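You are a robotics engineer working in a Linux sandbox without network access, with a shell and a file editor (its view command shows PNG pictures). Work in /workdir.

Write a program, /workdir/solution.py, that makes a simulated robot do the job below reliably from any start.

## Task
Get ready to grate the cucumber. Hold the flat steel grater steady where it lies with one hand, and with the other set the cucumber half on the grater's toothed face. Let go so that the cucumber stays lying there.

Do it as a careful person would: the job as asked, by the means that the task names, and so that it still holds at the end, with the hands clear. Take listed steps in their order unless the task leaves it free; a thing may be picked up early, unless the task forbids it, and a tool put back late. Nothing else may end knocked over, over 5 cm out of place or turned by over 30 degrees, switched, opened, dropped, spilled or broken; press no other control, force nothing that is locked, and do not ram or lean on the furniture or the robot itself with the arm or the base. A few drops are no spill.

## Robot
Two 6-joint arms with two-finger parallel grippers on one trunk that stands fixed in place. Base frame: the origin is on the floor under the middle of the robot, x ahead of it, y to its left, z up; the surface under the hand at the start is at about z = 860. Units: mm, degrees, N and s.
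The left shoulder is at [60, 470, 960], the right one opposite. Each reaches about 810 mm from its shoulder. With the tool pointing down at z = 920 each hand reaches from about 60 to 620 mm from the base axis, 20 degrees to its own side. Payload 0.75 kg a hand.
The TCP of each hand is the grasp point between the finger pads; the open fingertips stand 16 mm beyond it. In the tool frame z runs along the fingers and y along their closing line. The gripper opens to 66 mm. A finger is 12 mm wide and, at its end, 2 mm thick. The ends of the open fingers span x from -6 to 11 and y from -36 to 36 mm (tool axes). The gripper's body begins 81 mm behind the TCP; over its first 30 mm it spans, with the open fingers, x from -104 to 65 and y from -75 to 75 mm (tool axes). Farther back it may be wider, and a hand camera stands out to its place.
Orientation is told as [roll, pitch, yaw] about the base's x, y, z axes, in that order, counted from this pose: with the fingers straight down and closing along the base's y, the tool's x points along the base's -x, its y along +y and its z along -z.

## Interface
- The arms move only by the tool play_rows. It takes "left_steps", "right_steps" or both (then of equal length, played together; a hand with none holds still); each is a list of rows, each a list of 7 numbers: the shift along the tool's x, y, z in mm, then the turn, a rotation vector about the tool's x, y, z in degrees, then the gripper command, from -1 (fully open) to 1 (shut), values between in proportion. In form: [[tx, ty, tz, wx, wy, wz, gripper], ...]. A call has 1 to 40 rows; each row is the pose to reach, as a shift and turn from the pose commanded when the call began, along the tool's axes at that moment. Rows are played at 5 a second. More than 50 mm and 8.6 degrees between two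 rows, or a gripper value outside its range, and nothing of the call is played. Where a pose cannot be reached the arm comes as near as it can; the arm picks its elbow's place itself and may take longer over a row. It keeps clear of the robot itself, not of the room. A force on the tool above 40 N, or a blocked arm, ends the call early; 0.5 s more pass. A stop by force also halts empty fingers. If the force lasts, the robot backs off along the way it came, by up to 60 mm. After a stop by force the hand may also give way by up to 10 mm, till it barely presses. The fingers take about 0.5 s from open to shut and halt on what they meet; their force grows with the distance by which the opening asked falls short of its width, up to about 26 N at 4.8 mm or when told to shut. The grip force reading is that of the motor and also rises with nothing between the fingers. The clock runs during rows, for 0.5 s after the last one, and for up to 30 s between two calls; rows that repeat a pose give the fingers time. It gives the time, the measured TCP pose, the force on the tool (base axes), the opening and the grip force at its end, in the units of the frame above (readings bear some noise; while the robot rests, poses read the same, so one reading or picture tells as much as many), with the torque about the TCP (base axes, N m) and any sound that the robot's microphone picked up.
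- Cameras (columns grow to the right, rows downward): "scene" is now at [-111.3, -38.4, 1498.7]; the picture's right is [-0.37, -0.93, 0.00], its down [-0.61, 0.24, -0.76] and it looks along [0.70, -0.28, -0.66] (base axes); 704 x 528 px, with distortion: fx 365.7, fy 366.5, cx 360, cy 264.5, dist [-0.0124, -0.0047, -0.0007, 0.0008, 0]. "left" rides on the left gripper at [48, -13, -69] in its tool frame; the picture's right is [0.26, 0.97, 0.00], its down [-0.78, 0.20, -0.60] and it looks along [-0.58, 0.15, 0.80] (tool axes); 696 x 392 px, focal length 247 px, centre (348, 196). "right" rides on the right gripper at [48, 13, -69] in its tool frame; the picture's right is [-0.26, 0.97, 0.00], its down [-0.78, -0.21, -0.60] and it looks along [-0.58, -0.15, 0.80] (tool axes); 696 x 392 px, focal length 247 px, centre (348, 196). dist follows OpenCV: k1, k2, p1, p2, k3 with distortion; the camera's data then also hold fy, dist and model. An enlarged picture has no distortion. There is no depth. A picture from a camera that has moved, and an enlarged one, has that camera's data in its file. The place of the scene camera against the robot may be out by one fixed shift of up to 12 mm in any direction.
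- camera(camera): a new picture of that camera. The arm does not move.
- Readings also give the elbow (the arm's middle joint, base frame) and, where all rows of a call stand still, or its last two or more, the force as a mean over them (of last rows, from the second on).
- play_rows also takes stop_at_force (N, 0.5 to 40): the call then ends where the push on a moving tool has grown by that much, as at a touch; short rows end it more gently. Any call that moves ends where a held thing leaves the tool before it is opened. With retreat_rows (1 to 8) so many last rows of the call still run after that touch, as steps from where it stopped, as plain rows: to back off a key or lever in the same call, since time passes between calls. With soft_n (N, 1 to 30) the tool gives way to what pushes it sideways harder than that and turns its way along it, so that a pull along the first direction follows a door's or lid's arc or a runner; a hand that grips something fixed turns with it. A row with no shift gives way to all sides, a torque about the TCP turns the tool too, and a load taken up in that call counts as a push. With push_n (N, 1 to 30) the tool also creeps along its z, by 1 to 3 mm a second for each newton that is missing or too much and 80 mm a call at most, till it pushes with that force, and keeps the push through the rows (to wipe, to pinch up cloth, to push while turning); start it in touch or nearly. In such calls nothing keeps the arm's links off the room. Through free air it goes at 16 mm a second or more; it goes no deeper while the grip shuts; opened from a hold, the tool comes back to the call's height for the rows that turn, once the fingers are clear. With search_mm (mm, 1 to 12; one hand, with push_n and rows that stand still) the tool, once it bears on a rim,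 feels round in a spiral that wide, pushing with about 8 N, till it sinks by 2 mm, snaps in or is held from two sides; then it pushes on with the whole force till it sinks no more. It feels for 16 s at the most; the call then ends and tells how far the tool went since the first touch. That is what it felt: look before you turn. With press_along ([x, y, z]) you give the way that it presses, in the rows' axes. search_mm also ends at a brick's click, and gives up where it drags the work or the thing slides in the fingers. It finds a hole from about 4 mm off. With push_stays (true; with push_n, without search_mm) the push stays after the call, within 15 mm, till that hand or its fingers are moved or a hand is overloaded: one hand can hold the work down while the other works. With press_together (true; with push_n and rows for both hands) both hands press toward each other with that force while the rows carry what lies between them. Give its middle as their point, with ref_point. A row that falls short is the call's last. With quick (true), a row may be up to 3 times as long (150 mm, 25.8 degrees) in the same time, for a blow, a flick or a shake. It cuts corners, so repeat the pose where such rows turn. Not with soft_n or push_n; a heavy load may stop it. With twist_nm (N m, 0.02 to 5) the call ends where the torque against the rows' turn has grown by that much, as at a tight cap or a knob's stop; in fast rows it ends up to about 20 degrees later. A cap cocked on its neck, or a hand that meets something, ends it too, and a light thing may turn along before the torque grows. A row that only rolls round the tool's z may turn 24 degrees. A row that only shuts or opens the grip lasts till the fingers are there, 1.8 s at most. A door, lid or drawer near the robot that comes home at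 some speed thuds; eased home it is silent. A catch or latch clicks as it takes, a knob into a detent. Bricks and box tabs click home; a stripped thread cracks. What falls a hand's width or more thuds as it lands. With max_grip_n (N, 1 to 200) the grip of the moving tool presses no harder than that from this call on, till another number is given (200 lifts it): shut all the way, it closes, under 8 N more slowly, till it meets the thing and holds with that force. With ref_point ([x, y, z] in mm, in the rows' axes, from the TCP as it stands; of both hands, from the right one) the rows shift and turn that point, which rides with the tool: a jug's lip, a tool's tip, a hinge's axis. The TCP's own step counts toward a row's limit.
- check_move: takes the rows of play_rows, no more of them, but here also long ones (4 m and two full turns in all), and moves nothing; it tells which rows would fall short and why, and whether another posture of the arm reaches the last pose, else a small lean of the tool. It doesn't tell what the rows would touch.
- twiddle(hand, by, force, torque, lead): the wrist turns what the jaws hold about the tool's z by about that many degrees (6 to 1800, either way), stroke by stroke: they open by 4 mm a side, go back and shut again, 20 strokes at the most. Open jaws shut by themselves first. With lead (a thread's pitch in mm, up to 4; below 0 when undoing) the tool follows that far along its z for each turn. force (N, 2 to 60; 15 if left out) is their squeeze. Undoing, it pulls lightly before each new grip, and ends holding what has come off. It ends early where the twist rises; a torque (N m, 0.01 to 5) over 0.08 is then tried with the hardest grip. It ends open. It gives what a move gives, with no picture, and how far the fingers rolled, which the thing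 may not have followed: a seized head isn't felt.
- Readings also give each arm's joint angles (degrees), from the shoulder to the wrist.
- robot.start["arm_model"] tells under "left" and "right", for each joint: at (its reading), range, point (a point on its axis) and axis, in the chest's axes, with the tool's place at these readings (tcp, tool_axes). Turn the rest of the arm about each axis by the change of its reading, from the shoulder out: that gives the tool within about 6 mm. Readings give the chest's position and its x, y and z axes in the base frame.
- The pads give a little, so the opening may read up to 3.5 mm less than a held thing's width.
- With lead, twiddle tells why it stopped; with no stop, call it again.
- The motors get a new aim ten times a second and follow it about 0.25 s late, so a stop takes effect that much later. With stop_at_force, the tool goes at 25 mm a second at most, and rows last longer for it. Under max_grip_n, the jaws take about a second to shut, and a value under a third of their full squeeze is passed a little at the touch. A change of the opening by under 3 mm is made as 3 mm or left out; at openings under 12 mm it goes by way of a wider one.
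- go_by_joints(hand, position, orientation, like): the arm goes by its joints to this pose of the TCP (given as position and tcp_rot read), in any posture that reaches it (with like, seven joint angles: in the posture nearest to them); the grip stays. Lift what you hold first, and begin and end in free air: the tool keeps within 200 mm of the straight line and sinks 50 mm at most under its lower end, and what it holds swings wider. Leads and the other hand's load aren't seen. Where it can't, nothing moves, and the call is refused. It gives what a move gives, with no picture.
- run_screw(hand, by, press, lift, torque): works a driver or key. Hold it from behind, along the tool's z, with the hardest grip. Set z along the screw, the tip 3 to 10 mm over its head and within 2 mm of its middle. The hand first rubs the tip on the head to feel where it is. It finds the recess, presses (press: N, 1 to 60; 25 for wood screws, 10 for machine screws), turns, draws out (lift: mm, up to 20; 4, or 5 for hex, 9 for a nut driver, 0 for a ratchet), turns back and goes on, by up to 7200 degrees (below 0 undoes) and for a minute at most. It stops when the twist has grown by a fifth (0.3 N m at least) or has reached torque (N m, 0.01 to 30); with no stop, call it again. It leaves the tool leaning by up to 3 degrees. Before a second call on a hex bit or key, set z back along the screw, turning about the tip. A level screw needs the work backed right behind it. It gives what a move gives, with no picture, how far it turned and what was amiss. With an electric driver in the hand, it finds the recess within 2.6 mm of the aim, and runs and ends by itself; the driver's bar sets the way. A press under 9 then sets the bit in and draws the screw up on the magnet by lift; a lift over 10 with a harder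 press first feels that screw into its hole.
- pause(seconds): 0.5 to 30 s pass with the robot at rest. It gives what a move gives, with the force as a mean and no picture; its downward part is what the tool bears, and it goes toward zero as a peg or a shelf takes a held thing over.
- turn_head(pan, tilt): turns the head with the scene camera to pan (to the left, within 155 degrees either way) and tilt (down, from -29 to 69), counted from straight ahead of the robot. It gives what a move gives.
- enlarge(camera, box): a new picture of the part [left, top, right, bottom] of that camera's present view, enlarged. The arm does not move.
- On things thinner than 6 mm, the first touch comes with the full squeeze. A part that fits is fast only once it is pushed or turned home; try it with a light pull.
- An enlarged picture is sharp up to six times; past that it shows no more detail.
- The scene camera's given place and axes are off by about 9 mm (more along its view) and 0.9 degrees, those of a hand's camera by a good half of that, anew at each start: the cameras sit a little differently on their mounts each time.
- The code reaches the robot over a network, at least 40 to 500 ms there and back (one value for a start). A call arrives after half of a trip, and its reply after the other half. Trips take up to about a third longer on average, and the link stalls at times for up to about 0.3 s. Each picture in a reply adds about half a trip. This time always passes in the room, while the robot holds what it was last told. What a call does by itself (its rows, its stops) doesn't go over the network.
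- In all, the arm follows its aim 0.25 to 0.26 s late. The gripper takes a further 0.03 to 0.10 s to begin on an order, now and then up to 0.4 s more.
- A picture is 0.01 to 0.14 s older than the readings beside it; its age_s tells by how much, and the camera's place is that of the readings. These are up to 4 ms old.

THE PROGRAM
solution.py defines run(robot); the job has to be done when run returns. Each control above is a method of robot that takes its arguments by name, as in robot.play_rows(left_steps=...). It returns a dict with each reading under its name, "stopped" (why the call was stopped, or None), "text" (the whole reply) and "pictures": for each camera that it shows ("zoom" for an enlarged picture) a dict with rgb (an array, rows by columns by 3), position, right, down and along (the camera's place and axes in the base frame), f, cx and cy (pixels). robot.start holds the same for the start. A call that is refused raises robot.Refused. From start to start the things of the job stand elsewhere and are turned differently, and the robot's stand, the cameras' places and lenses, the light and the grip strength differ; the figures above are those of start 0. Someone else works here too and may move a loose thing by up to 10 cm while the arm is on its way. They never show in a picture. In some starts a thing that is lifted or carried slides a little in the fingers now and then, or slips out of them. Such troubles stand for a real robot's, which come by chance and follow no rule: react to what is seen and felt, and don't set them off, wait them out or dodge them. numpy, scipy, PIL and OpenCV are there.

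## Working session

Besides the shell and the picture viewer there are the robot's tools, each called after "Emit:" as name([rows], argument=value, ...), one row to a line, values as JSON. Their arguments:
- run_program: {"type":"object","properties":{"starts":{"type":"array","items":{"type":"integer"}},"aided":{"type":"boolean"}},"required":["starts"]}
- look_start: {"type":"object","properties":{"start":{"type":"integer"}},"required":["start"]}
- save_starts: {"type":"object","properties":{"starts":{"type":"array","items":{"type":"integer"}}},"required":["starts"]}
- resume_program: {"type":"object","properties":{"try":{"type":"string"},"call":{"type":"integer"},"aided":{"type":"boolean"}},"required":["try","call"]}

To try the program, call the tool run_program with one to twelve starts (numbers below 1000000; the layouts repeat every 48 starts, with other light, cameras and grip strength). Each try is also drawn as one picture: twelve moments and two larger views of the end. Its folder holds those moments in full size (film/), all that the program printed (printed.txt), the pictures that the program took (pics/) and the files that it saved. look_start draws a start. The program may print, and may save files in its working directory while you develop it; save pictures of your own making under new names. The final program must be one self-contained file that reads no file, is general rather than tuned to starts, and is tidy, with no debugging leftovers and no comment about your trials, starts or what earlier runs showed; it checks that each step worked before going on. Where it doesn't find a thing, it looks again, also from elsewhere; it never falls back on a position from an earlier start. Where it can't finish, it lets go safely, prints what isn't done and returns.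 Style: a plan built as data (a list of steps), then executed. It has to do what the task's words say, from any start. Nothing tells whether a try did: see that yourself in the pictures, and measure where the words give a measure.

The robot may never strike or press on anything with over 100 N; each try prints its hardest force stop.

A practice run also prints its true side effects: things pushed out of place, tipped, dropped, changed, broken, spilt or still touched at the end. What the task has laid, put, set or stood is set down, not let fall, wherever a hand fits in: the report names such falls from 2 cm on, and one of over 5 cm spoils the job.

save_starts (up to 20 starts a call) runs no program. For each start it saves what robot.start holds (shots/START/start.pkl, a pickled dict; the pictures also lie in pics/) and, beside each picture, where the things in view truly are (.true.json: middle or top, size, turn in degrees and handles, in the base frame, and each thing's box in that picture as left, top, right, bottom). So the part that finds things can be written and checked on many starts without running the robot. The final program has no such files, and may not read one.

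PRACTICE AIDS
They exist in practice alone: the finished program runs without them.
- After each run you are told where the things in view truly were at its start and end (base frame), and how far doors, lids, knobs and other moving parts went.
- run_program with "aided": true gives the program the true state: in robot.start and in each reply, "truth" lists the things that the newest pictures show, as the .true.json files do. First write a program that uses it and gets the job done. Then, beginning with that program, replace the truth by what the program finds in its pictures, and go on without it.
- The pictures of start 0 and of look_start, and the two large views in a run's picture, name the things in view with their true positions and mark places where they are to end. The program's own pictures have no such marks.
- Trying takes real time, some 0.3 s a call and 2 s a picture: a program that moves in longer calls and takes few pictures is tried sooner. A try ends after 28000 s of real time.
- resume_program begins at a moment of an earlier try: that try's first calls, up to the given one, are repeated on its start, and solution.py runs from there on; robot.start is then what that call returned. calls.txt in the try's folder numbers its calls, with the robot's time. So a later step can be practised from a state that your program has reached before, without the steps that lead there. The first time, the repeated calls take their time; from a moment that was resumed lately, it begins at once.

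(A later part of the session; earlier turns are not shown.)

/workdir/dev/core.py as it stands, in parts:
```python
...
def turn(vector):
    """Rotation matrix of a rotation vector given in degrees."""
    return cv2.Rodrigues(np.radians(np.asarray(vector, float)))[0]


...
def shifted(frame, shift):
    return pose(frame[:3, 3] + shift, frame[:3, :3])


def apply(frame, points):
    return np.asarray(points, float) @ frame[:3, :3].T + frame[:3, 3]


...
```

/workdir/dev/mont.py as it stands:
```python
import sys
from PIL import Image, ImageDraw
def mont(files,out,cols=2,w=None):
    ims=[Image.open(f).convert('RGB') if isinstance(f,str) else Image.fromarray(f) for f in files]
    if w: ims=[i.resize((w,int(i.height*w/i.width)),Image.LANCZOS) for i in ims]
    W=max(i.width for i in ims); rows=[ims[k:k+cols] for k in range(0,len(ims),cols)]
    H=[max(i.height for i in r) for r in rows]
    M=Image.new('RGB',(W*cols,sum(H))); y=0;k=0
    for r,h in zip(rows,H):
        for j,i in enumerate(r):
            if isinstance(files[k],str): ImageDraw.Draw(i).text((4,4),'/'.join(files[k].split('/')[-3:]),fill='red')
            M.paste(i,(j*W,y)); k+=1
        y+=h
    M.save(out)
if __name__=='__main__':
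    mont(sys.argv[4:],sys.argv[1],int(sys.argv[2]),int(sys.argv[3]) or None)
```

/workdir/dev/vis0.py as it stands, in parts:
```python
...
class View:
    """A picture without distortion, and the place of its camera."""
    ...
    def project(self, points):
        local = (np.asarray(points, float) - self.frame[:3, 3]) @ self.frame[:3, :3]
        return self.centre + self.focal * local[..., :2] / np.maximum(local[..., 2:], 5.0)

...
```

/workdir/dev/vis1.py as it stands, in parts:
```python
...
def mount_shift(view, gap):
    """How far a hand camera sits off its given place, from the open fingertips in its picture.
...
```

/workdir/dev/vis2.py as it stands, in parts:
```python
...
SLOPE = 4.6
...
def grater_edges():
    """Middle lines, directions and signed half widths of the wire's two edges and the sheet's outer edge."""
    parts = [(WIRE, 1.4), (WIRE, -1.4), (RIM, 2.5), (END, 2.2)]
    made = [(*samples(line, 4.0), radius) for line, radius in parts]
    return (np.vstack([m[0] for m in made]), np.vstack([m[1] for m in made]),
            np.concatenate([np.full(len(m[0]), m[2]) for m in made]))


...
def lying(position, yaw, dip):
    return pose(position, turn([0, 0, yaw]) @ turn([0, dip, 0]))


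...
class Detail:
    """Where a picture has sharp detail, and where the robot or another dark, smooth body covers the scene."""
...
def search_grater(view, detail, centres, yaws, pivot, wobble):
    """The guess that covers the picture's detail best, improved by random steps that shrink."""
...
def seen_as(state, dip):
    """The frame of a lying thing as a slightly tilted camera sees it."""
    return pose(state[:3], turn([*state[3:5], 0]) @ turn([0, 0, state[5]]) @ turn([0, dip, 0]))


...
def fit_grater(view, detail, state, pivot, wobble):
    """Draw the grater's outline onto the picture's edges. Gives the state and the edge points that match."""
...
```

```bash
cd /workdir/dev; cat > t2.py <<'E'
from vis2 import *
import pickle,glob,sys,time
from mont import mont
np.set_printoptions(precision=1,suppress=True,linewidth=200)
def thing(rep,n): return [x for x in rep['truth'] if x['name']==n][0]
def load(st):
    L=pickle.load(open(f'../runs/008_start{st}/log.pkl','rb')); mounts={}; out=[]
    for tag,r,T,q,gap in L:
        cam=list(r['pictures'])[0]; v=View(r['pictures'][cam])
        if tag=='calib':
            v.frame=np.linalg.inv(T)@v.frame; s=mount_shift(v,66); mounts[cam]=(s,mount_shift.rms)
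        elif cam in mounts:
            v.frame=shifted(v.frame,T[:3,:3]@mounts[cam][0])
        out.append((tag,cam,v,T,r))
    return out,mounts
def draw(v,state):
    im=v.rgb.copy(); found,good,vis,ok,_,_=fit_grater.dbg
    for p in v.project(apply(seen_as(state,SLOPE),grater_edges()[0])): cv2.circle(im,(int(round(p[0])),int(round(p[1]))),0,(0,0,255),-1)
    for p,o in zip(found[good],ok): cv2.circle(im,(int(round(p[0])),int(round(p[1]))),1,(0,255,0) if o else (255,0,0),-1)
    return im
if __name__=='__main__':
  ims=[]; rng=np.random.default_rng(0)
  for st in map(int,sys.argv[1:]):
    D,m=load(st); print(st,m)
    g=np.array(thing(D[2][4],'grater')['centre'])
    for tag,cam,v,T,r in D:
        if tag[0] in 'gs' and tag!='scene' or tag=='zg':
            t0=time.time(); d=Detail(v); hand=cam!='zoom'
            pivot=T[:3,3] if hand else g
            c0=g+np.r_[rng.normal(size=2)*10,0]
            C=c0+rng.normal(size=(3000,3))*[16,16,7 if hand else 0]
            s,sc=search_grater(v,d,C,rng.normal(size=3000)*4,pivot,1 if hand else .2)
            s2,n,fr=fit_grater(v,d,s,pivot,1 if hand else .2)
            F=seen_as(s2,SLOPE); loc=[-101,0,0] if tag[0]=='g' else [55,0,0]
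            X=apply(F,loc); X=pivot+(X-pivot)@turn(s2[3:6]) if hand else X
            print(f'  {tag:5} sc {sc:.0f} n {n} fr {fr:.2f} delta',s2[3:],'tool',T[:3,:3].T@s2[3:],'err',X-apply(lying(g,0,SLOPE),loc),'coarse',s-s2,f'{time.time()-t0:.1f}s')
            ims.append(draw(v,s2))
  mont(ims[:16],'v.png',4,500)
E
python3 t2.py 0 28
```

```text
0 {'left': (array([-5.5, 10.7,  7.4]), np.float64(0.6946146774676376)), 'right': (array([-1.9, -3.6,  2. ]), np.float64(0.2402610165499091))}
  zg    sc 68 n 168 fr 0.90 delta [ 0.2 -1.1 -0.4] tool [-0.2 -1.1  0.4] err [15.6  0.5  2. ] coarse [-2.6  1.9  3.1  0.4 -0.8  0.7] 0.7s
  g100  sc 54 n 126 fr 0.86 delta [-0.8  5.1  2.4] tool [-0.6  5.2 -2.2] err [-5.8  5.5 -3.7] coarse [-9.5 -1.2  6.1 -1.3 -0.7 -0.5] 0.6s
  g65   sc 61 n 165 fr 0.93 delta [-1.9  4.6  2.1] tool [ 0.4  4.7 -2.7] err [-0.6  9.9 -8.6] coarse [-4.  -1.1  5.6  1.7 -0.1 -0.9] 0.6s
  g35   sc 71 n 182 fr 0.92 delta [-2.9  4.3  2.6] tool [ 0.9  4.3 -3.8] err [-2.4 11.7 -8. ] coarse [ 1.6  2.1 -0.9  0.9 -1.6  0.4] 0.6s
  g5    sc 61 n 166 fr 0.89 delta [-2.4  4.1  2.9] tool [ 0.3  4.1 -3.8] err [-1.7 12.7 -8.5] coarse [-4.8 -1.8  3.9  2.1 -0.1 -0.8] 0.6s
  s85   sc 55 n 68 fr 0.89 delta [-1.4 -1.2  1.4] tool [ 1.1 -0.1 -2.1] err [-1.4  4.9 -1.8] coarse [-5.4 -5.4 10.5  5.6  1.8  0.2] 0.6s
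  s55   sc 55 n 70 fr 0.93 delta [-1.1 -1.4  1.4] tool [ 1.  -0.4 -2. ] err [-3.   3.4 -1.7] coarse [-4.7 -5.  10.4  3.6  1.8  0.3] 0.6s
  s25   sc 47 n 58 fr 0.92 delta [-1.  -1.4  1.6] tool [ 0.8 -0.4 -2.1] err [-2.3  2.2 -2.2] coarse [-3.9 -3.4  4.9  2.3  0.8  0.1] 0.6sTraceback (most recent call last):
  File "/workdir/dev/t2.py", line 24, in <module>
    D,m=load(st); print(st,m)
        ~~~~^^^^
  File "/workdir/dev/t2.py", line 13, in load
    v.frame=shifted(v.frame,T[:3,:3]@mounts[cam][0])
                            ~~~~~~~~^~~~~~~~~~~~~~~
ValueError: matmul: Input operand 1 does not have enough dimensions (has 0, gufunc core with signature (n?,k),(k,m?)->(n?,m?) requires 1)
```

View /workdir/dev/v.png

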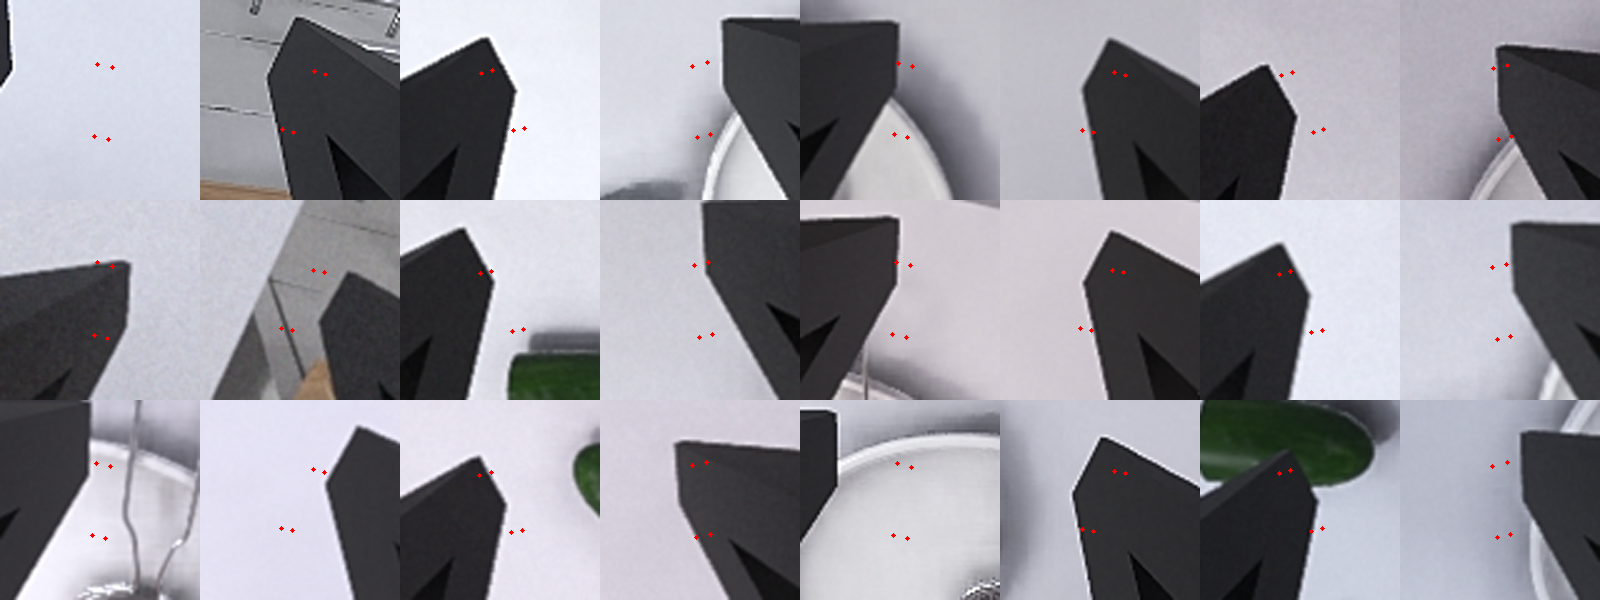

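```bash
cd /workdir/dev; cat > t3.py <<'E'
from vis2 import *
import pickle,glob
from mont import mont
np.set_printoptions(precision=1,suppress=True,linewidth=200)
ims=[]
for f in sorted(glob.glob('../runs/008_*/log.pkl')):
    for tag,r,T,q,gap in pickle.load(open(f,'rb'))[:2]:
        cam=list(r['pictures'])[0]; v=View(r['pictures'][cam]); v.frame=np.linalg.inv(T)@v.frame; mount_shift.rms=-1
        s=mount_shift(v,66); print(f[8:-8],cam,s,round(mount_shift.rms,2),gap)
        if s is None or mount_shift.rms>.6: ims.append(v.rgb)
mont(ims[:6],'v.png',3,600)
E
python3 t3.py
```

```text
008_start0 left [-5.5 10.7  7.4] 0.69 66.0
008_start0 right [-1.9 -3.6  2. ] 0.24 66.0
008_start13 left [  8.6  -1.6 -20.1] 0.26 66.0
008_start13 right [ 8.4 -0.7 -1.6] 0.39 66.0
008_start14 left [ 2.6 -2.9 -6.1] 0.2 65.9
008_start14 right None 9.17 65.9
008_start23 left [-0.2 -2.4  3.7] 0.29 66.0
008_start23 right [-1.8  3.3  4.3] 0.37 66.0
008_start28 left None 1.63 66.0
008_start28 right None 9.68 66.0
008_start29 left [ 3.4 -0.9 -4.3] 0.33 66.0
008_start29 right [ 5.7 -0.5 -6.4] 0.24 66.0
008_start3 left [-1.1  1.5 -2.6] 0.26 66.0
008_start3 right [-1.9 -2.6  1.7] 0.38 66.0
008_start31 left None 2.73 66.0
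008_start31 right None 10.79 66.0
008_start6 left [-1.6  4.7  9.5] 0.26 66.0
008_start6 right None 14.08 66.0
008_start9 left [-7.4  0.4  6.3] 0.31 66.0
008_start9 right [ 1.6  1.2 -3.1] 0.48 66.0
```

View /workdir/dev/v.png

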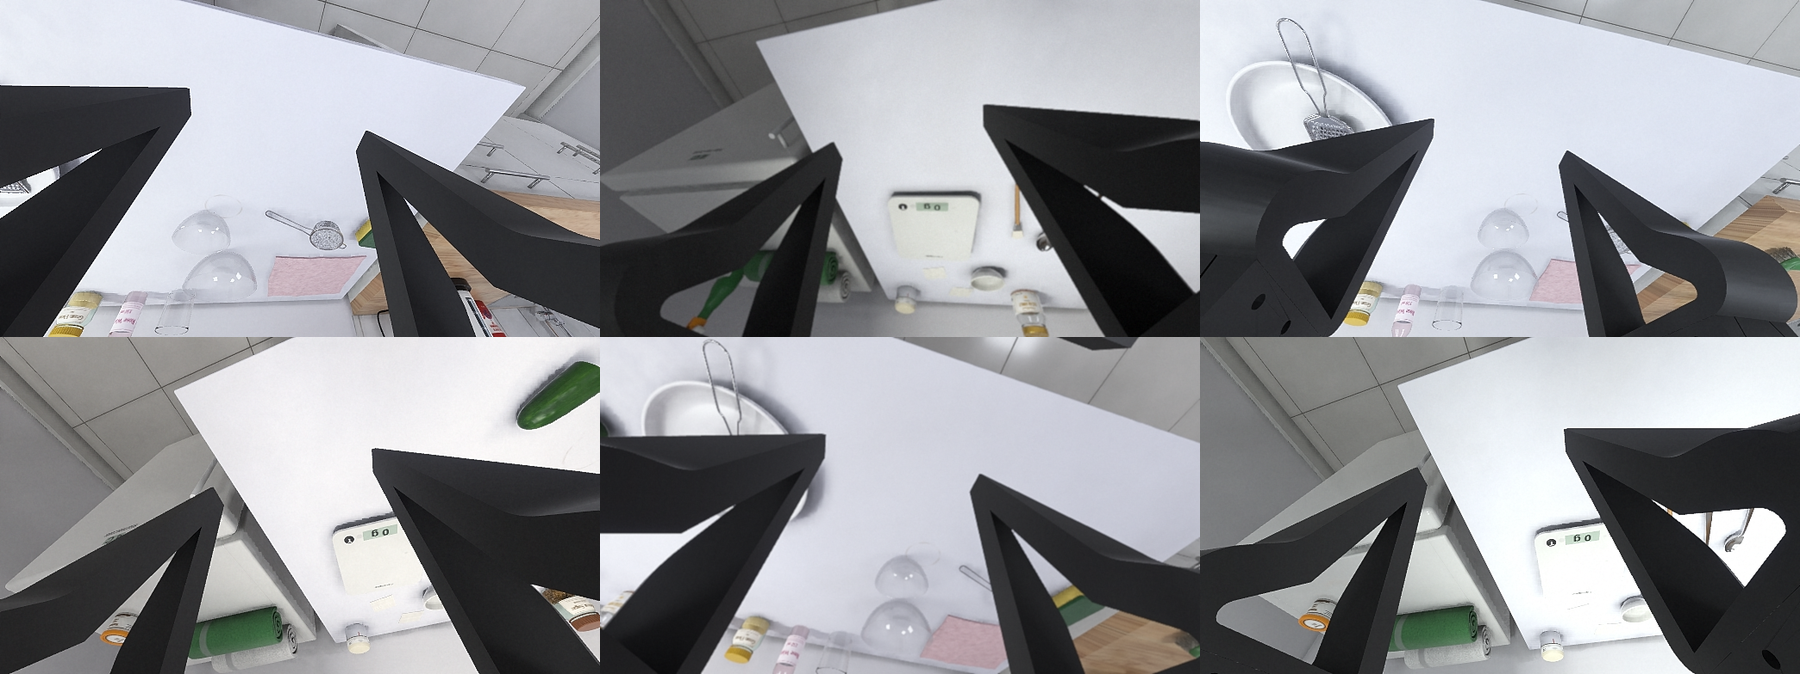

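```bash
cd /workdir; ls; ls dev runs; cat dev/core.py
```

```text
dev
pics
runs
shots
solution.py
start0
dev:
base.py
core.py
exp1.py
exp2.py
exp3.py
gather.py
kin.py
ls.py
m0.png
m1.png
m2.png
mont.py
prof.py
reach.py
rect.py
sid.py
t1.py
t2.py
t3.py
tipcal.py
v.png
vis0.py
vis1.py
vis2.py

runs:
003_start0
004_start0
004_start1
005_start35
006_start20
007_start4
008_start0
008_start13
008_start14
008_start23
008_start28
008_start29
008_start3
008_start31
008_start6
008_start9
import numpy as np
import cv2
from scipy.spatial.transform import Rotation

DOWN = np.diag([-1.0, 1.0, -1.0])
UP = np.array([0.0, 0.0, 1.0])


def turn(vector):
    """Rotation matrix of a rotation vector given in degrees."""
    return cv2.Rodrigues(np.radians(np.asarray(vector, float)))[0]


def turn_of(matrix):
    return Rotation.from_matrix(matrix).as_rotvec(degrees=True)


def pose(position, axes):
    result = np.eye(4)
    result[:3, :3], result[:3, 3] = axes, position
    return result


def shifted(frame, shift):
    return pose(frame[:3, 3] + shift, frame[:3, :3])


def apply(frame, points):
    return np.asarray(points, float) @ frame[:3, :3].T + frame[:3, 3]


def blend(first, second, share):
    axes = turn(share * turn_of(second[:3, :3] @ first[:3, :3].T)) @ first[:3, :3]
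    return pose(first[:3, 3] + share * (second[:3, 3] - first[:3, 3]), axes)


def apart(first, second):
    return (np.linalg.norm(second[:3, 3] - first[:3, 3]),
            np.linalg.norm(turn_of(first[:3, :3].T @ second[:3, :3])))


def tool_axes(heading, pitch=0.0, roll=0.0):
    """Fingers down, leaned toward the heading by pitch and to the left of it by roll."""
    return turn([0, 0, heading]) @ turn([roll, 0, 0]) @ turn([0, -pitch, 0]) @ DOWN


class Arm:
    def __init__(self, robot, side):
        self.robot, self.side = robot, side
        model = robot.start["arm_model"][side]
        chest = np.array(robot.start["chest position"], float)
        self.used = [i for i, axis in enumerate(model["axis"]) if np.linalg.norm(axis) > 0.5]
        self.zero = np.array(model["at"], float)[self.used]
        self.limits = np.array(model["range"], float)[self.used]
        self.points = np.array(model["point"], float)[self.used] + chest
        self.axes = np.array(model["axis"], float)[self.used]
        self.axes /= np.linalg.norm(self.axes, axis=1, keepdims=True)
        self.home = pose(np.array(model["tcp"]) + chest, Rotation.from_matrix(np.array(model["tool_axes"]).T).as_matrix())
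        self.grip = -1.0
        self.read(robot.start)
        self.command = self.pose.copy()
        self.lead = np.array([[0.15, 0.55, 0.35, 0.3, 0.35, 0.3], [-0.15, -1.3, -0.6, -0.3, -0.35, -0.3]])

    def read(self, reply):
        self.reply = reply
        angles = Rotation.from_euler("xyz", reply[self.side + "_tcp_rot"], degrees=True)
        self.pose = pose(reply[self.side + "_position"], angles.as_matrix() @ DOWN)
        self.joints = self.solve(self.pose, np.array(reply[self.side + "_joint angles"], float)[self.used])[0]
        self.gap = reply[self.side + "_finger_gap"]

    def forward(self, joints):
        frame, lines = np.eye(4), []
        for axis, point, angle in zip(self.axes, self.points, joints - self.zero):
            lines.append((frame[:3, :3] @ axis, apply(frame, point)))
            spin = turn(axis * angle)
            frame = frame @ pose(point - spin @ point, spin)
        return frame @ self.home, np.array(lines)

    def solve(self, target, joints):
        for _ in range(40):
            frame, lines = self.forward(joints)
            miss = np.r_[target[:3, 3] - frame[:3, 3], 200 * cv2.Rodrigues(target[:3, :3] @ frame[:3, :3].T)[0].ravel()]
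            if np.linalg.norm(miss) < 0.03:
                break
            jac = np.c_[np.cross(lines[:, 0], frame[:3, 3] - lines[:, 1]), 200 * lines[:, 0]].T
            step = np.degrees(np.linalg.solve(jac.T @ jac + 4 * np.eye(6), jac.T @ miss))
            joints = np.clip(joints + step * min(1, 20 / np.abs(step).max()), *self.limits.T)
        return joints, np.linalg.norm(miss) < 0.5

    def play(self, commands, hold=2, **options):
        path, last = [], self.command
        for target in commands:
            mm, degrees = apart(last, target)
            count = int(max(mm / 45, degrees / 8)) + 1
            path += [blend(last, target, (k + 1) / count) for k in range(count)]
            last = target
        path += [last] * hold
        for k in range(0, len(path), 40):
            back = np.linalg.inv(self.command)
            rows = [[*map(float, (back @ p)[:3, 3]), *map(float, turn_of((back @ p)[:3, :3])), self.grip] for p in path[k:k + 40]]
            self.read(self.robot.play_rows(**{self.side + "_steps": rows}, **options))
            self.command = path[k:k + 40][-1]
            if self.reply["stopped"] or "out of reach" in self.reply["text"]:
                print('!!', self.side, self.reply["stopped"], [l for l in self.reply["text"].split('\n') if 'reach' in l])
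                self.command = self.pose.copy()
                return False
        return True

    def move(self, *targets, step=25.0):
        track, last = [self.joints], self.pose
        for target in targets:
            mm, degrees = apart(last, target)
            count = int(max(mm / step, degrees / min(6.0, step / 3))) + 1
            for k in range(count):
                joints, found = self.solve(blend(last, target, (k + 1) / count), track[-1])
                if not found:
                    print('!! no ik', self.side, blend(last, target, (k + 1) / count)[:3, 3], joints)
                    return False
                track.append(joints)
            last = target
        lead = self.solve(self.command, self.joints)[0] - self.joints
        anchor, way, commands = self.joints.copy(), np.zeros(6), []
        for joints in track[1:]:
            moved = np.abs(joints - anchor) > 0.12
            way[moved] = np.sign(joints - anchor)[moved]
            anchor[moved] = joints[moved]
            lead = np.where(way > 0, np.maximum(lead, self.lead[0]) if len(track) < 4 else self.lead[0], np.where(way < 0, np.minimum(lead, self.lead[1]) if len(track) < 4 else self.lead[1], lead))
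            commands.append(self.forward(joints + lead)[0])
        done = self.play(commands)
        if done:
            left = self.solve(self.command, self.joints)[0] - self.joints
            self.trace = (track[-1] - track[0], lead, left, self.joints - track[-1])
            for j in np.nonzero(way * (self.joints - track[0]) > 0.3)[0]:
                row = int(way[j] < 0)
                self.lead[row, j] += 0.6 * (left[j] - self.lead[row, j])
        return done

    def settle(self, target, within=1.5, tries=4):
        for _ in range(tries):
            if apart(self.pose, target)[0] < within:
                break
            self.move(target, step=8)
        return apart(self.pose, target)[0]

    def fingers(self, grip, rows=4, **options):
        self.grip = float(grip)
        return self.play([], hold=rows, **options)
```

```bash
cd /workdir/dev; cat vis0.py vis1.py vis2.py
```

```text
from core import *
from scipy.optimize import least_squares


class View:
    """A picture without distortion, and the place of its camera."""

    def __init__(self, picture):
        self.rgb = np.ascontiguousarray(picture["rgb"])
        self.focal = np.array([picture["f"], picture.get("fy", picture["f"])], float)
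        self.centre = np.array([picture["cx"], picture["cy"]], float) - 0.5
        if picture.get("dist") is not None:
            lens = np.eye(3)
            lens[[0, 1], [0, 1]], lens[:2, 2] = self.focal, self.centre
            self.rgb = cv2.undistort(self.rgb, lens, np.array(picture["dist"], float))
        axes = np.array([picture["right"], picture["down"], picture["along"]], float).T
        self.frame = pose(picture["position"], Rotation.from_matrix(axes).as_matrix())
        self.size = np.array(self.rgb.shape[1::-1])

    def project(self, points):
        local = (np.asarray(points, float) - self.frame[:3, 3]) @ self.frame[:3, :3]
        return self.centre + self.focal * local[..., :2] / np.maximum(local[..., 2:], 5.0)

    def onto(self, pixels, height):
        """The points at this height that the pixels look at."""
        flat = (np.asarray(pixels, float) - self.centre) / self.focal
        rays = np.concatenate([flat, np.ones_like(flat[..., :1])], -1) @ self.frame[:3, :3].T
        return self.frame[:3, 3] + rays * (height - self.frame[2, 3]) / np.minimum(rays[..., 2:], -1e-3)

    def balanced(self):
        """The picture, lightly smoothed, with the colour cast of its white areas taken out."""
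        image = cv2.GaussianBlur(self.rgb.astype(np.float32), (0, 0), 0.8)
        grey = image.mean(2)
        usable = (image.max(2) < 250) & (grey > 0.45 * np.percentile(grey, 90))
        white = np.median(image[usable] / grey[usable, None], 0) if usable.sum() > 500 else np.ones(3)
        return image / white.astype(np.float32)


def directions(degrees):
    return np.stack([np.cos(np.radians(degrees)), np.sin(np.radians(degrees))], -1)


def green_mask(view):
    red, green, blue = np.moveaxis(view.balanced(), 2, 0)
    mask = ((green - blue) / (green + 20) > 0.13) & (green > red + 1)
    return mask.astype(np.uint8)
from vis0 import *

FINGERTIP = np.array([[10.2, 0.0, 14.5], [0.5, 0.0, 14.5]])


def mount_shift(view, gap):
    """How far a hand camera sits off its given place, from the open fingertips in its picture.

    The view's frame is in tool axes. None if the tips do not stand out clearly.
    """
    grey = cv2.GaussianBlur(view.rgb.max(2), (0, 0), 0.7)
    tips = []
    for sign in (-1, 1):
        corners = FINGERTIP + [0, sign * gap / 2, 0]
        u, v = view.project(corners).mean(0).astype(int)
        left, top = u - 75, max(v - 75, 0)
        patch = grey[top:v + 75, left:u + 75]
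        dark, bright = np.percentile(patch, [4, 80])
        if bright - dark < 50:
            return None
        mask = cv2.morphologyEx((patch < dark + 0.5 * (bright - dark)).astype(np.uint8), cv2.MORPH_OPEN, np.ones((2, 2)))
        count, labels, stats, _ = cv2.connectedComponentsWithStats(mask)
        if count < 2:
            return None
        pixels = np.argwhere(labels == 1 + np.argmax(stats[1:, 4]))[:, ::-1] + [left, top]
        ways = directions(np.arange(-70, 6, 7.5)) * [-sign, 1]
        tips.append((corners, ways, (pixels @ ways.T).max(0)))

    def misfit(shift):
        return np.concatenate([(view.project(corners - shift) @ ways.T).max(0) - reach for corners, ways, reach in tips])

    fit = least_squares(misfit, np.zeros(3))
    mount_shift.rms = np.sqrt(np.mean(fit.fun ** 2))
    return fit.x if np.abs(fit.fun).max() < 2.5 and np.linalg.norm(fit.x) < 30 else None
from vis1 import *

TABLE = 860.0
SLOPE = 4.6
GRATER_HEIGHT = TABLE + 18
CUCUMBER_RADIUS = 19.0

PROFILE = [(35.6, 19.7), (20, 19.9), (5, 19.2), (-8, 17.8), (-16, 16.4), (-23, 14.5), (-28, 12), (-32, 8.4),
           (-34.5, 4.1), (-35.7, 0)]
CUCUMBER = np.array([(along, *(radius * way)) for along, radius in PROFILE for way in directions(np.arange(0, 360, 15))])
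WAYS = directions(np.arange(0, 360, 7.5))

WIRE = np.array([(-109.5 - 13.6 * c, 13.6 * s) for c, s in directions(np.arange(0, 91, 15))]
                + [(-50, 13.6), (-40, 8.2), (-19, 4.2)])
RIM = np.array([(-12, 10), (-2, 25), (4, 29.5), (9, 30.3), (118, 30.3)])
END = np.array([(119, 24), (121.3, 12), (122, 0)])


def samples(line, spacing):
    """Points and their directions along a line of the grater and along its mirror image."""
    points, ways = [], []
    for first, second in zip(line, line[1:]):
        length = np.linalg.norm(second - first)
        count = max(1, round(length / spacing))
        for k in range(count):
            for side in (1, -1):
                points.append(np.r_[(first + (k + 0.5) / count * (second - first)) * [1, side], 0])
                ways.append(np.r_[(second - first) / length * [side, 1], 0])
    return np.array(points), np.array(ways)


def grater_edges():
    """Middle lines, directions and signed half widths of the wire's two edges and the sheet's outer edge."""
    parts = [(WIRE, 1.4), (WIRE, -1.4), (RIM, 2.5), (END, 2.2)]
    made = [(*samples(line, 4.0), radius) for line, radius in parts]
    return (np.vstack([m[0] for m in made]), np.vstack([m[1] for m in made]),
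            np.concatenate([np.full(len(m[0]), m[2]) for m in made]))


def grater_probes():
    """Points where the grater shows fine detail (weight above 0) and points just beside it (below 0)."""
    wire, along = samples(WIRE[:-2], 6.0)
    rim, rim_along = samples(np.vstack([RIM, END]), 8.0)
    across, rim_across = np.cross(UP, along), np.cross(UP, rim_along)
    sheet = np.array([(x, y, 0) for x in np.arange(14, 115, 14) for y in np.arange(-20, 21, 10)])
    groups = [(wire, 1.0), (wire + 7 * across, -0.5), (wire - 7 * across, -0.5),
              (rim - rim_across, 1.0), (rim + 9 * rim_across, -1.3), (sheet, 0.6)]
    return np.vstack([g[0] for g in groups]), np.concatenate([np.full(len(g[0]), g[1]) for g in groups])


def lying(position, yaw, dip):
    return pose(position, turn([0, 0, yaw]) @ turn([0, dip, 0]))


def yaw_of(frame):
    return np.degrees(np.arctan2(frame[1, 0], frame[0, 0]))


def lookup(image, pixels):
    pixels = np.ascontiguousarray(pixels, np.float32)
    return cv2.remap(image, pixels, None, cv2.INTER_LINEAR)


class Detail:
    """Where a picture has sharp detail, and where the robot or another dark, smooth body covers the scene."""

    def __init__(self, view):
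        grey = view.rgb.astype(np.float32).mean(2)
        white = np.percentile(grey, 85)
        smooth = cv2.GaussianBlur(grey / white, (0, 0), 0.8)
        self.slopes = [cv2.Sobel(smooth, cv2.CV_32F, *order, scale=0.125) for order in ((1, 0), (0, 1))]
        sharp = np.hypot(*self.slopes)
        busy = np.clip((sharp - 0.012) / 0.03, 0, 1)
        plain = ((smooth < 0.36) & (cv2.blur(busy, (3, 3)) < 0.25)) | (green_mask(view) > 0)
        cover = cv2.morphologyEx(plain.astype(np.uint8), cv2.MORPH_OPEN, np.ones((7, 7)))
        self.open = 1 - cv2.dilate(cover, np.ones((13, 13))).astype(np.float32)
        self.busy = busy * self.open
        self.dark = np.clip((0.75 - smooth) / 0.2, 0, 1)


def search_grater(view, detail, centres, yaws, pivot, wobble):
    """The guess that covers the picture's detail best, improved by random steps that shrink."""
    probes, weights = grater_probes()
    random = np.random.default_rng(1)
    states = np.c_[centres, np.zeros((len(centres), 2)), yaws]
    pixel = np.linalg.norm(centres.mean(0) - view.frame[:3, 3]) / view.focal[0]
    tilt = turn([0, SLOPE, 0])
    sight = centres.mean(0) - view.frame[:3, 3]
    sight /= np.linalg.norm(sight)
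    for size in (8, 6, 5, 4, 3, 2.5, 2, 1.5, 1.2, 1):
        blur = max(0.45 * size / pixel, 1)
        field = cv2.GaussianBlur(detail.busy - 0.15 * detail.open, (0, 0), blur)
        if len(states) < 200:
            steps = random.normal(size=(len(states), 30, 6)) * size * np.array([0.8, 0.8, 0.8 * wobble, 0.5 * wobble, 0.3 * wobble, 0.4])
            steps[..., :3] += random.normal(size=(len(states), 30, 1)) * size * wobble * sight
            steps[:, 0] = 0
            states = (states[:, None] + steps).reshape(-1, 6)
        lean = Rotation.from_rotvec(np.c_[states[:, 3:5], np.zeros(len(states))], degrees=True)
        axes = (lean * Rotation.from_euler("z", states[:, 5:], degrees=True)).as_matrix() @ tilt
        pixels = view.project(probes @ axes.transpose(0, 2, 1) + states[:, None, :3])
        height = lean.inv().apply(states[:, :3] - pivot)[:, 2] + pivot[2] - GRATER_HEIGHT
        scores = lookup(field, pixels) @ weights - 0.3 * ((height / 7) ** 2 + ((states[:, 3:5] / 4) ** 2).sum(1))
        states = states[np.argsort(-scores)[:50]]
    return states[0], scores.max()


def seen_as(state, dip):
    """The frame of a lying thing as a slightly tilted camera sees it."""
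    return pose(state[:3], turn([*state[3:5], 0]) @ turn([0, 0, state[5]]) @ turn([0, dip, 0]))


def levelled(state, pivot):
    return pivot + (state[:3] - pivot) @ turn([*state[3:5], 0])


def fit_grater(view, detail, state, pivot, wobble):
    """Draw the grater's outline onto the picture's edges. Gives the state and the edge points that match."""
    points, ways, radii = grater_edges()
    for span in (5.0, 3.0, 2.0, 1.5):
        frame = seen_as(state, SLOPE)
        middle = view.project(apply(frame, points))
        along = view.project(apply(frame, points + ways)) - middle
        normal = np.c_[along[:, 1], -along[:, 0]] / np.maximum(np.linalg.norm(along, axis=1, keepdims=True), 1e-6)
        normal *= np.sign(radii)[:, None]
        pixel = np.linalg.norm(apply(frame, points) - view.frame[:3, 3], axis=1) / view.focal[0]
        width = np.abs(radii) / pixel
        reach = np.maximum(span / pixel, 2.0)
        offsets = np.linspace(-1, 1, 21) * reach[:, None]

        def strength(extra):
            spots = middle[:, None] + (width[:, None] + offsets + extra)[..., None] * normal[:, None]
            return np.abs(sum(lookup(slope, spots) * normal[:, k:k + 1] for k, slope in enumerate(detail.slopes)))

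        edge = np.minimum(strength(0), 0.08) + 0.2 * strength(0) - np.minimum(np.maximum(strength(3), strength(5)), 0.08)
        edge *= 1 - 0.3 * np.linspace(-1, 1, 21) ** 2
        best = np.argmax(edge, 1)
        rows = np.arange(len(points))
        found = middle + (width + offsets[rows, best])[:, None] * normal
        visible = lookup(detail.open, found[None])[0] > 0.99
        good = visible & (edge[rows, best] > 0.018)

        def misfit(trial):
            world = apply(seen_as(trial, SLOPE), points[good])
            half = np.abs(radii[good]) * view.focal[0] / np.linalg.norm(world - view.frame[:3, 3], axis=1)
            off = ((view.project(world) - found[good]) * normal[good]).sum(1) + half
            height = levelled(trial, pivot)[2] - GRATER_HEIGHT
            return np.r_[off / np.maximum(1.0, 0.6 / pixel[good]), np.tile(np.r_[height / 7, trial[3:5] / 4] / wobble, 8)]

        if good.sum() < 12:
            return state, 0, 0.0
        fit = least_squares(misfit, state, loss="soft_l1", max_nfev=15)
        state = fit.x
    matched = int((np.abs(fit.fun[:good.sum()]) < 1.3).sum())
    fit_grater.dbg = (found, good, visible, np.abs(fit.fun[:good.sum()]) < 1.3, fit.fun[:good.sum()], pixel)
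    return state, matched, matched / max(visible.sum(), 1)


def fit_cucumber(view, outline, guess, pivot, wobble, sag=7.0):
    """Fit the cucumber's outline to that of a green patch. Gives the state and the misfit in mm."""
    extent = outline @ WAYS.T
    ends = outline[np.argmax(extent, 0)]
    inside = np.all((ends > 1) & (ends < view.size - 2), 1)
    reach = extent.max(0) + 0.3
    pixel = np.linalg.norm(guess[:3] - view.frame[:3, 3]) / view.focal[0]
    unit = max(1.0, 0.6 / pixel)

    def misfit(state):
        off = (view.project(apply(seen_as(state, -3), CUCUMBER)) @ WAYS.T).max(0) - reach
        off = np.where(inside, off, np.minimum(off, 0)) / unit
        height = levelled(state, pivot)[2] - guess[2]
        return np.r_[off, np.tile(np.r_[height / sag, state[3:5] / 4] / wobble, 4)]

    fit = least_squares(misfit, guess, loss="soft_l1", max_nfev=25)
    return fit.x, np.sqrt(2 * fit.cost / max(inside.sum(), 1)) * unit * pixel, inside.mean()
```

```bash
cd /workdir/dev; cat gather.py t2.py t3.py mont.py
```

```text
import pickle
np.set_printoptions(precision=1,suppress=True,linewidth=200)
def thing(rep,n):
    return [x for x in rep['truth'] if x['name']==n][0]
LOG=[]
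def snap(robot,arm,tag,cam=None):
    r=robot.camera(camera=cam or arm.side); LOG.append((tag,r,arm.pose.copy(),arm.joints.copy(),arm.gap)); return r
def run(robot):
  try: go(robot)
  finally: pickle.dump(LOG,open('log.pkl','wb'))
def go(robot):
    L,R=Arm(robot,'left'),Arm(robot,'right')
    L.move(pose([300,380,1080],tool_axes(0))); R.move(pose([290,-480,1080],tool_axes(0)))
    snap(robot,L,'calib'); snap(robot,R,'calib')
    robot.turn_head(pan=-5,tilt=47)
    rep=snap(robot,R,'scene','scene'); p=rep['pictures']['scene']
    g=np.array(thing(rep,'grater')['centre']); face=g+[52,0,-4]
    c=thing(rep,'cucumber half'); y=c['yaw']; c=np.array(c['centre'])
    def zoom(X,half,tag):
        d=np.array(X)-p['position']
        u=np.array([p['cx']+p['f']*d@p['right']/(d@p['along']),p['cy']+p['f']*d@p['down']/(d@p['along'])])
        LOG.append((tag,robot.enlarge(camera='scene',box=[int(u[0]-half),int(u[1]-half*.75),int(u[0]+half),int(u[1]+half*.75)]),R.pose.copy(),R.joints,R.gap))
    zoom(g,85,'zg'); zoom(c,60,'zc')
    H=pose(g+[-101,0,14],tool_axes(0,35))
    L.move(shifted(H,[-10,0,100])); snap(robot,L,'g100')
    L.move(shifted(H,[-10,0,65]),step=10); snap(robot,L,'g65')
    L.move(shifted(H,[-5,0,35]),step=10); snap(robot,L,'g35')
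    L.move(shifted(H,[-5,0,5]),step=6); snap(robot,L,'g5')
    L.move(shifted(H,[-30,0,80]),step=10)
    L.move(pose([300,380,1080],tool_axes(0)))
    sh=np.array([60,-470]); d=np.linalg.norm(face[:2]-sh); hd=np.degrees(np.arctan2(*(face[:2]-sh)[::-1]))-8
    pitch=max(25,np.degrees(np.arcsin(np.clip((d-580)/200,0,.8))))
    P=pose(face+[0,0,26],tool_axes(hd,pitch)); back=np.r_[directions(hd),0]
    print('face',d,hd,pitch)
    R.move(pose([380,-250,1030],tool_axes(hd,25)),shifted(P,[0,0,85]-50*back)); snap(robot,R,'s85'); print(R.joints,R.reply['right_force'])
    R.move(shifted(P,[0,0,55]-35*back),step=10); snap(robot,R,'s55'); print(R.joints,R.reply['right_force'])
    R.move(shifted(P,[0,0,25]-8*back),step=10); snap(robot,R,'s25'); print(R.joints,R.reply['right_force'])
    R.move(shifted(P,[0,0,85]-50*back),step=10)
    az=np.degrees(np.arctan2(*(c[:2]-sh)[::-1])); h=(y-az+90)%180-90+az
    G=pose(c+[0,0,7],tool_axes(h,25,0))
    for roll in (0,10,20):
        G=pose(c+[0,0,7+roll*.3],tool_axes(h,25,roll*np.sign(az-h)))
        if R.solve(shifted(G,[0,0,70]-20*G[:3,2]),R.joints)[0][2]>33: break
    R.move(shifted(G,[0,0,70]-30*G[:3,2])); snap(robot,R,'c70')
    R.move(shifted(G,[0,0,35]-10*G[:3,2]),step=10); snap(robot,R,'c35')
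    R.move(shifted(G,[0,0,3]),step=8); snap(robot,R,'c0')
    R.fingers(1); R.move(shifted(G,[0,0,40]),step=10); snap(robot,R,'held')
    R.move(shifted(G,[0,0,3]),step=8); R.fingers(-1); R.move(shifted(G,[0,0,70]-30*G[:3,2]))
from vis2 import *
import pickle,glob,sys,time
from mont import mont
np.set_printoptions(precision=1,suppress=True,linewidth=200)
def thing(rep,n): return [x for x in rep['truth'] if x['name']==n][0]
def load(st):
    L=pickle.load(open(f'../runs/008_start{st}/log.pkl','rb')); mounts={}; out=[]
    for tag,r,T,q,gap in L:
        cam=list(r['pictures'])[0]; v=View(r['pictures'][cam])
        if tag=='calib':
            v.frame=np.linalg.inv(T)@v.frame; s=mount_shift(v,66); mounts[cam]=(s,mount_shift.rms)
        elif cam in mounts:
            v.frame=shifted(v.frame,T[:3,:3]@mounts[cam][0])
        out.append((tag,cam,v,T,r))
    return out,mounts
def draw(v,state):
    im=v.rgb.copy(); found,good,vis,ok,_,_=fit_grater.dbg
    for p in v.project(apply(seen_as(state,SLOPE),grater_edges()[0])): cv2.circle(im,(int(round(p[0])),int(round(p[1]))),0,(0,0,255),-1)
    for p,o in zip(found[good],ok): cv2.circle(im,(int(round(p[0])),int(round(p[1]))),1,(0,255,0) if o else (255,0,0),-1)
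    return im
if __name__=='__main__':
  ims=[]; rng=np.random.default_rng(0)
  for st in map(int,sys.argv[1:]):
    D,m=load(st); print(st,m)
    g=np.array(thing(D[2][4],'grater')['centre'])
    for tag,cam,v,T,r in D:
        if tag[0] in 'gs' and tag!='scene' or tag=='zg':
            t0=time.time(); d=Detail(v); hand=cam!='zoom'
            pivot=T[:3,3] if hand else g
            c0=g+np.r_[rng.normal(size=2)*10,0]
            C=c0+rng.normal(size=(3000,3))*[16,16,7 if hand else 0]
            s,sc=search_grater(v,d,C,rng.normal(size=3000)*4,pivot,1 if hand else .2)
            s2,n,fr=fit_grater(v,d,s,pivot,1 if hand else .2)
            F=seen_as(s2,SLOPE); loc=[-101,0,0] if tag[0]=='g' else [55,0,0]
            X=apply(F,loc); X=pivot+(X-pivot)@turn(s2[3:6]) if hand else X
            print(f'  {tag:5} sc {sc:.0f} n {n} fr {fr:.2f} delta',s2[3:],'tool',T[:3,:3].T@s2[3:],'err',X-apply(lying(g,0,SLOPE),loc),'coarse',s-s2,f'{time.time()-t0:.1f}s')
            ims.append(draw(v,s2))
  mont(ims[:16],'v.png',4,500)
from vis2 import *
import pickle,glob
from mont import mont
np.set_printoptions(precision=1,suppress=True,linewidth=200)
ims=[]
for f in sorted(glob.glob('../runs/008_*/log.pkl')):
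    for tag,r,T,q,gap in pickle.load(open(f,'rb'))[:2]:
        cam=list(r['pictures'])[0]; v=View(r['pictures'][cam]); v.frame=np.linalg.inv(T)@v.frame; mount_shift.rms=-1
        s=mount_shift(v,66); print(f[8:-8],cam,s,round(mount_shift.rms,2),gap)
        if s is None or mount_shift.rms>.6: ims.append(v.rgb)
mont(ims[:6],'v.png',3,600)
import sys
from PIL import Image, ImageDraw
def mont(files,out,cols=2,w=None):
    ims=[Image.open(f).convert('RGB') if isinstance(f,str) else Image.fromarray(f) for f in files]
    if w: ims=[i.resize((w,int(i.height*w/i.width)),Image.LANCZOS) for i in ims]
    W=max(i.width for i in ims); rows=[ims[k:k+cols] for k in range(0,len(ims),cols)]
    H=[max(i.height for i in r) for r in rows]
    M=Image.new('RGB',(W*cols,sum(H))); y=0;k=0
    for r,h in zip(rows,H):
        for j,i in enumerate(r):
            if isinstance(files[k],str): ImageDraw.Draw(i).text((4,4),'/'.join(files[k].split('/')[-3:]),fill='red')
            M.paste(i,(j*W,y)); k+=1
        y+=h
    M.save(out)
if __name__=='__main__':
    mont(sys.argv[4:],sys.argv[1],int(sys.argv[2]),int(sys.argv[3]) or None)
```

View /workdir/start0/pics/000_scene.png

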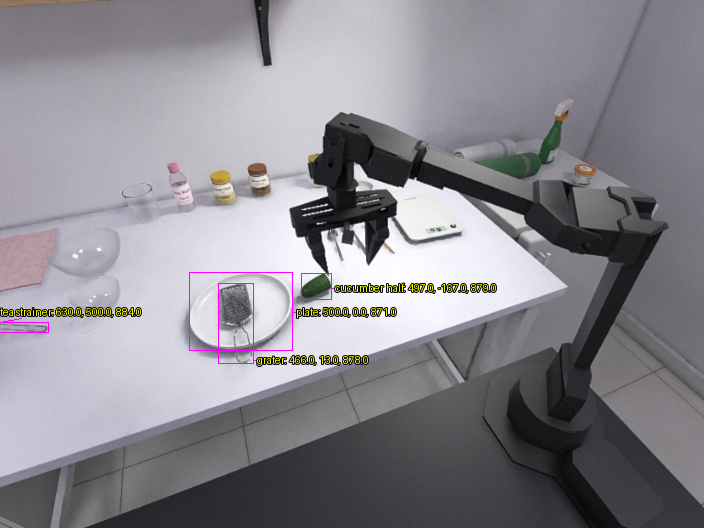

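```bash
cd /workdir/dev; python -c "
import pickle
from mont import mont
L=pickle.load(open('../runs/008_start0/log.pkl','rb'))
mont([list(r['pictures'].values())[0]['rgb'] for t,r,*_ in L],'v.png',4,480)
print([t for t,*_ in L])
print(L[2][1]['text'])
for x in L[2][1]['truth']: print(x)
"; ls ../runs/008_start0
```

```text
['calib', 'calib', 'scene', 'zg', 'zc', 'g100', 'g65', 'g35', 'g5', 's85', 's55', 's25', 'c70', 'c35', 'c0', 'held']
taken
{'name': 'grater', 'centre': [466.0, 13.0, 878.0], 'size': [69.0, 249.0, 6.0], 'yaw': -90.0, 'tilt': 5, 'foot_top_z': [865.0, 891.0]}
{'name': 'cucumber half', 'centre': [497.0, -167.0, 879.0], 'size': [71.0, 41.0, 41.0], 'yaw': -75.0, 'tilt': 3, 'foot_top_z': [857.0, 902.0]}
{'name': 'kitchen scale tare button', 'centre': [590.0, -609.0, 879.0], 'handles': [[590.0, -609.0, 881.0]], 'moves': 'slides', 'axis': [0.0, 0.0, -1.0], 'now': -0.0, 'shut_open': [0.0, 2.0]}
{'name': 'small glass bowl', 'centre': [640.0, 300.0, 884.0], 'size': [100.0, 98.0, 49.0], 'yaw': -90.0, 'tilt': 0, 'foot_top_z': [860.0, 909.0]}
{'name': 'tea strainer', 'centre': [630.0, 500.0, 884.0], 'size': [184.0, 65.0, 47.0], 'yaw': 75.0, 'tilt': 0, 'foot_top_z': [860.0, 907.0], 'handles': [[620.0, 461.0, 874.0]]}
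{'name': 'mask brush', 'centre': [640.0, -396.0, 864.0], 'size': [161.0, 23.0, 8.0], 'yaw': 8.0, 'tilt': 0, 'foot_top_z': [859.0, 869.0]}
calls.txt
film
film.png
log.pkl
pics
printed.txt
solution.py
```

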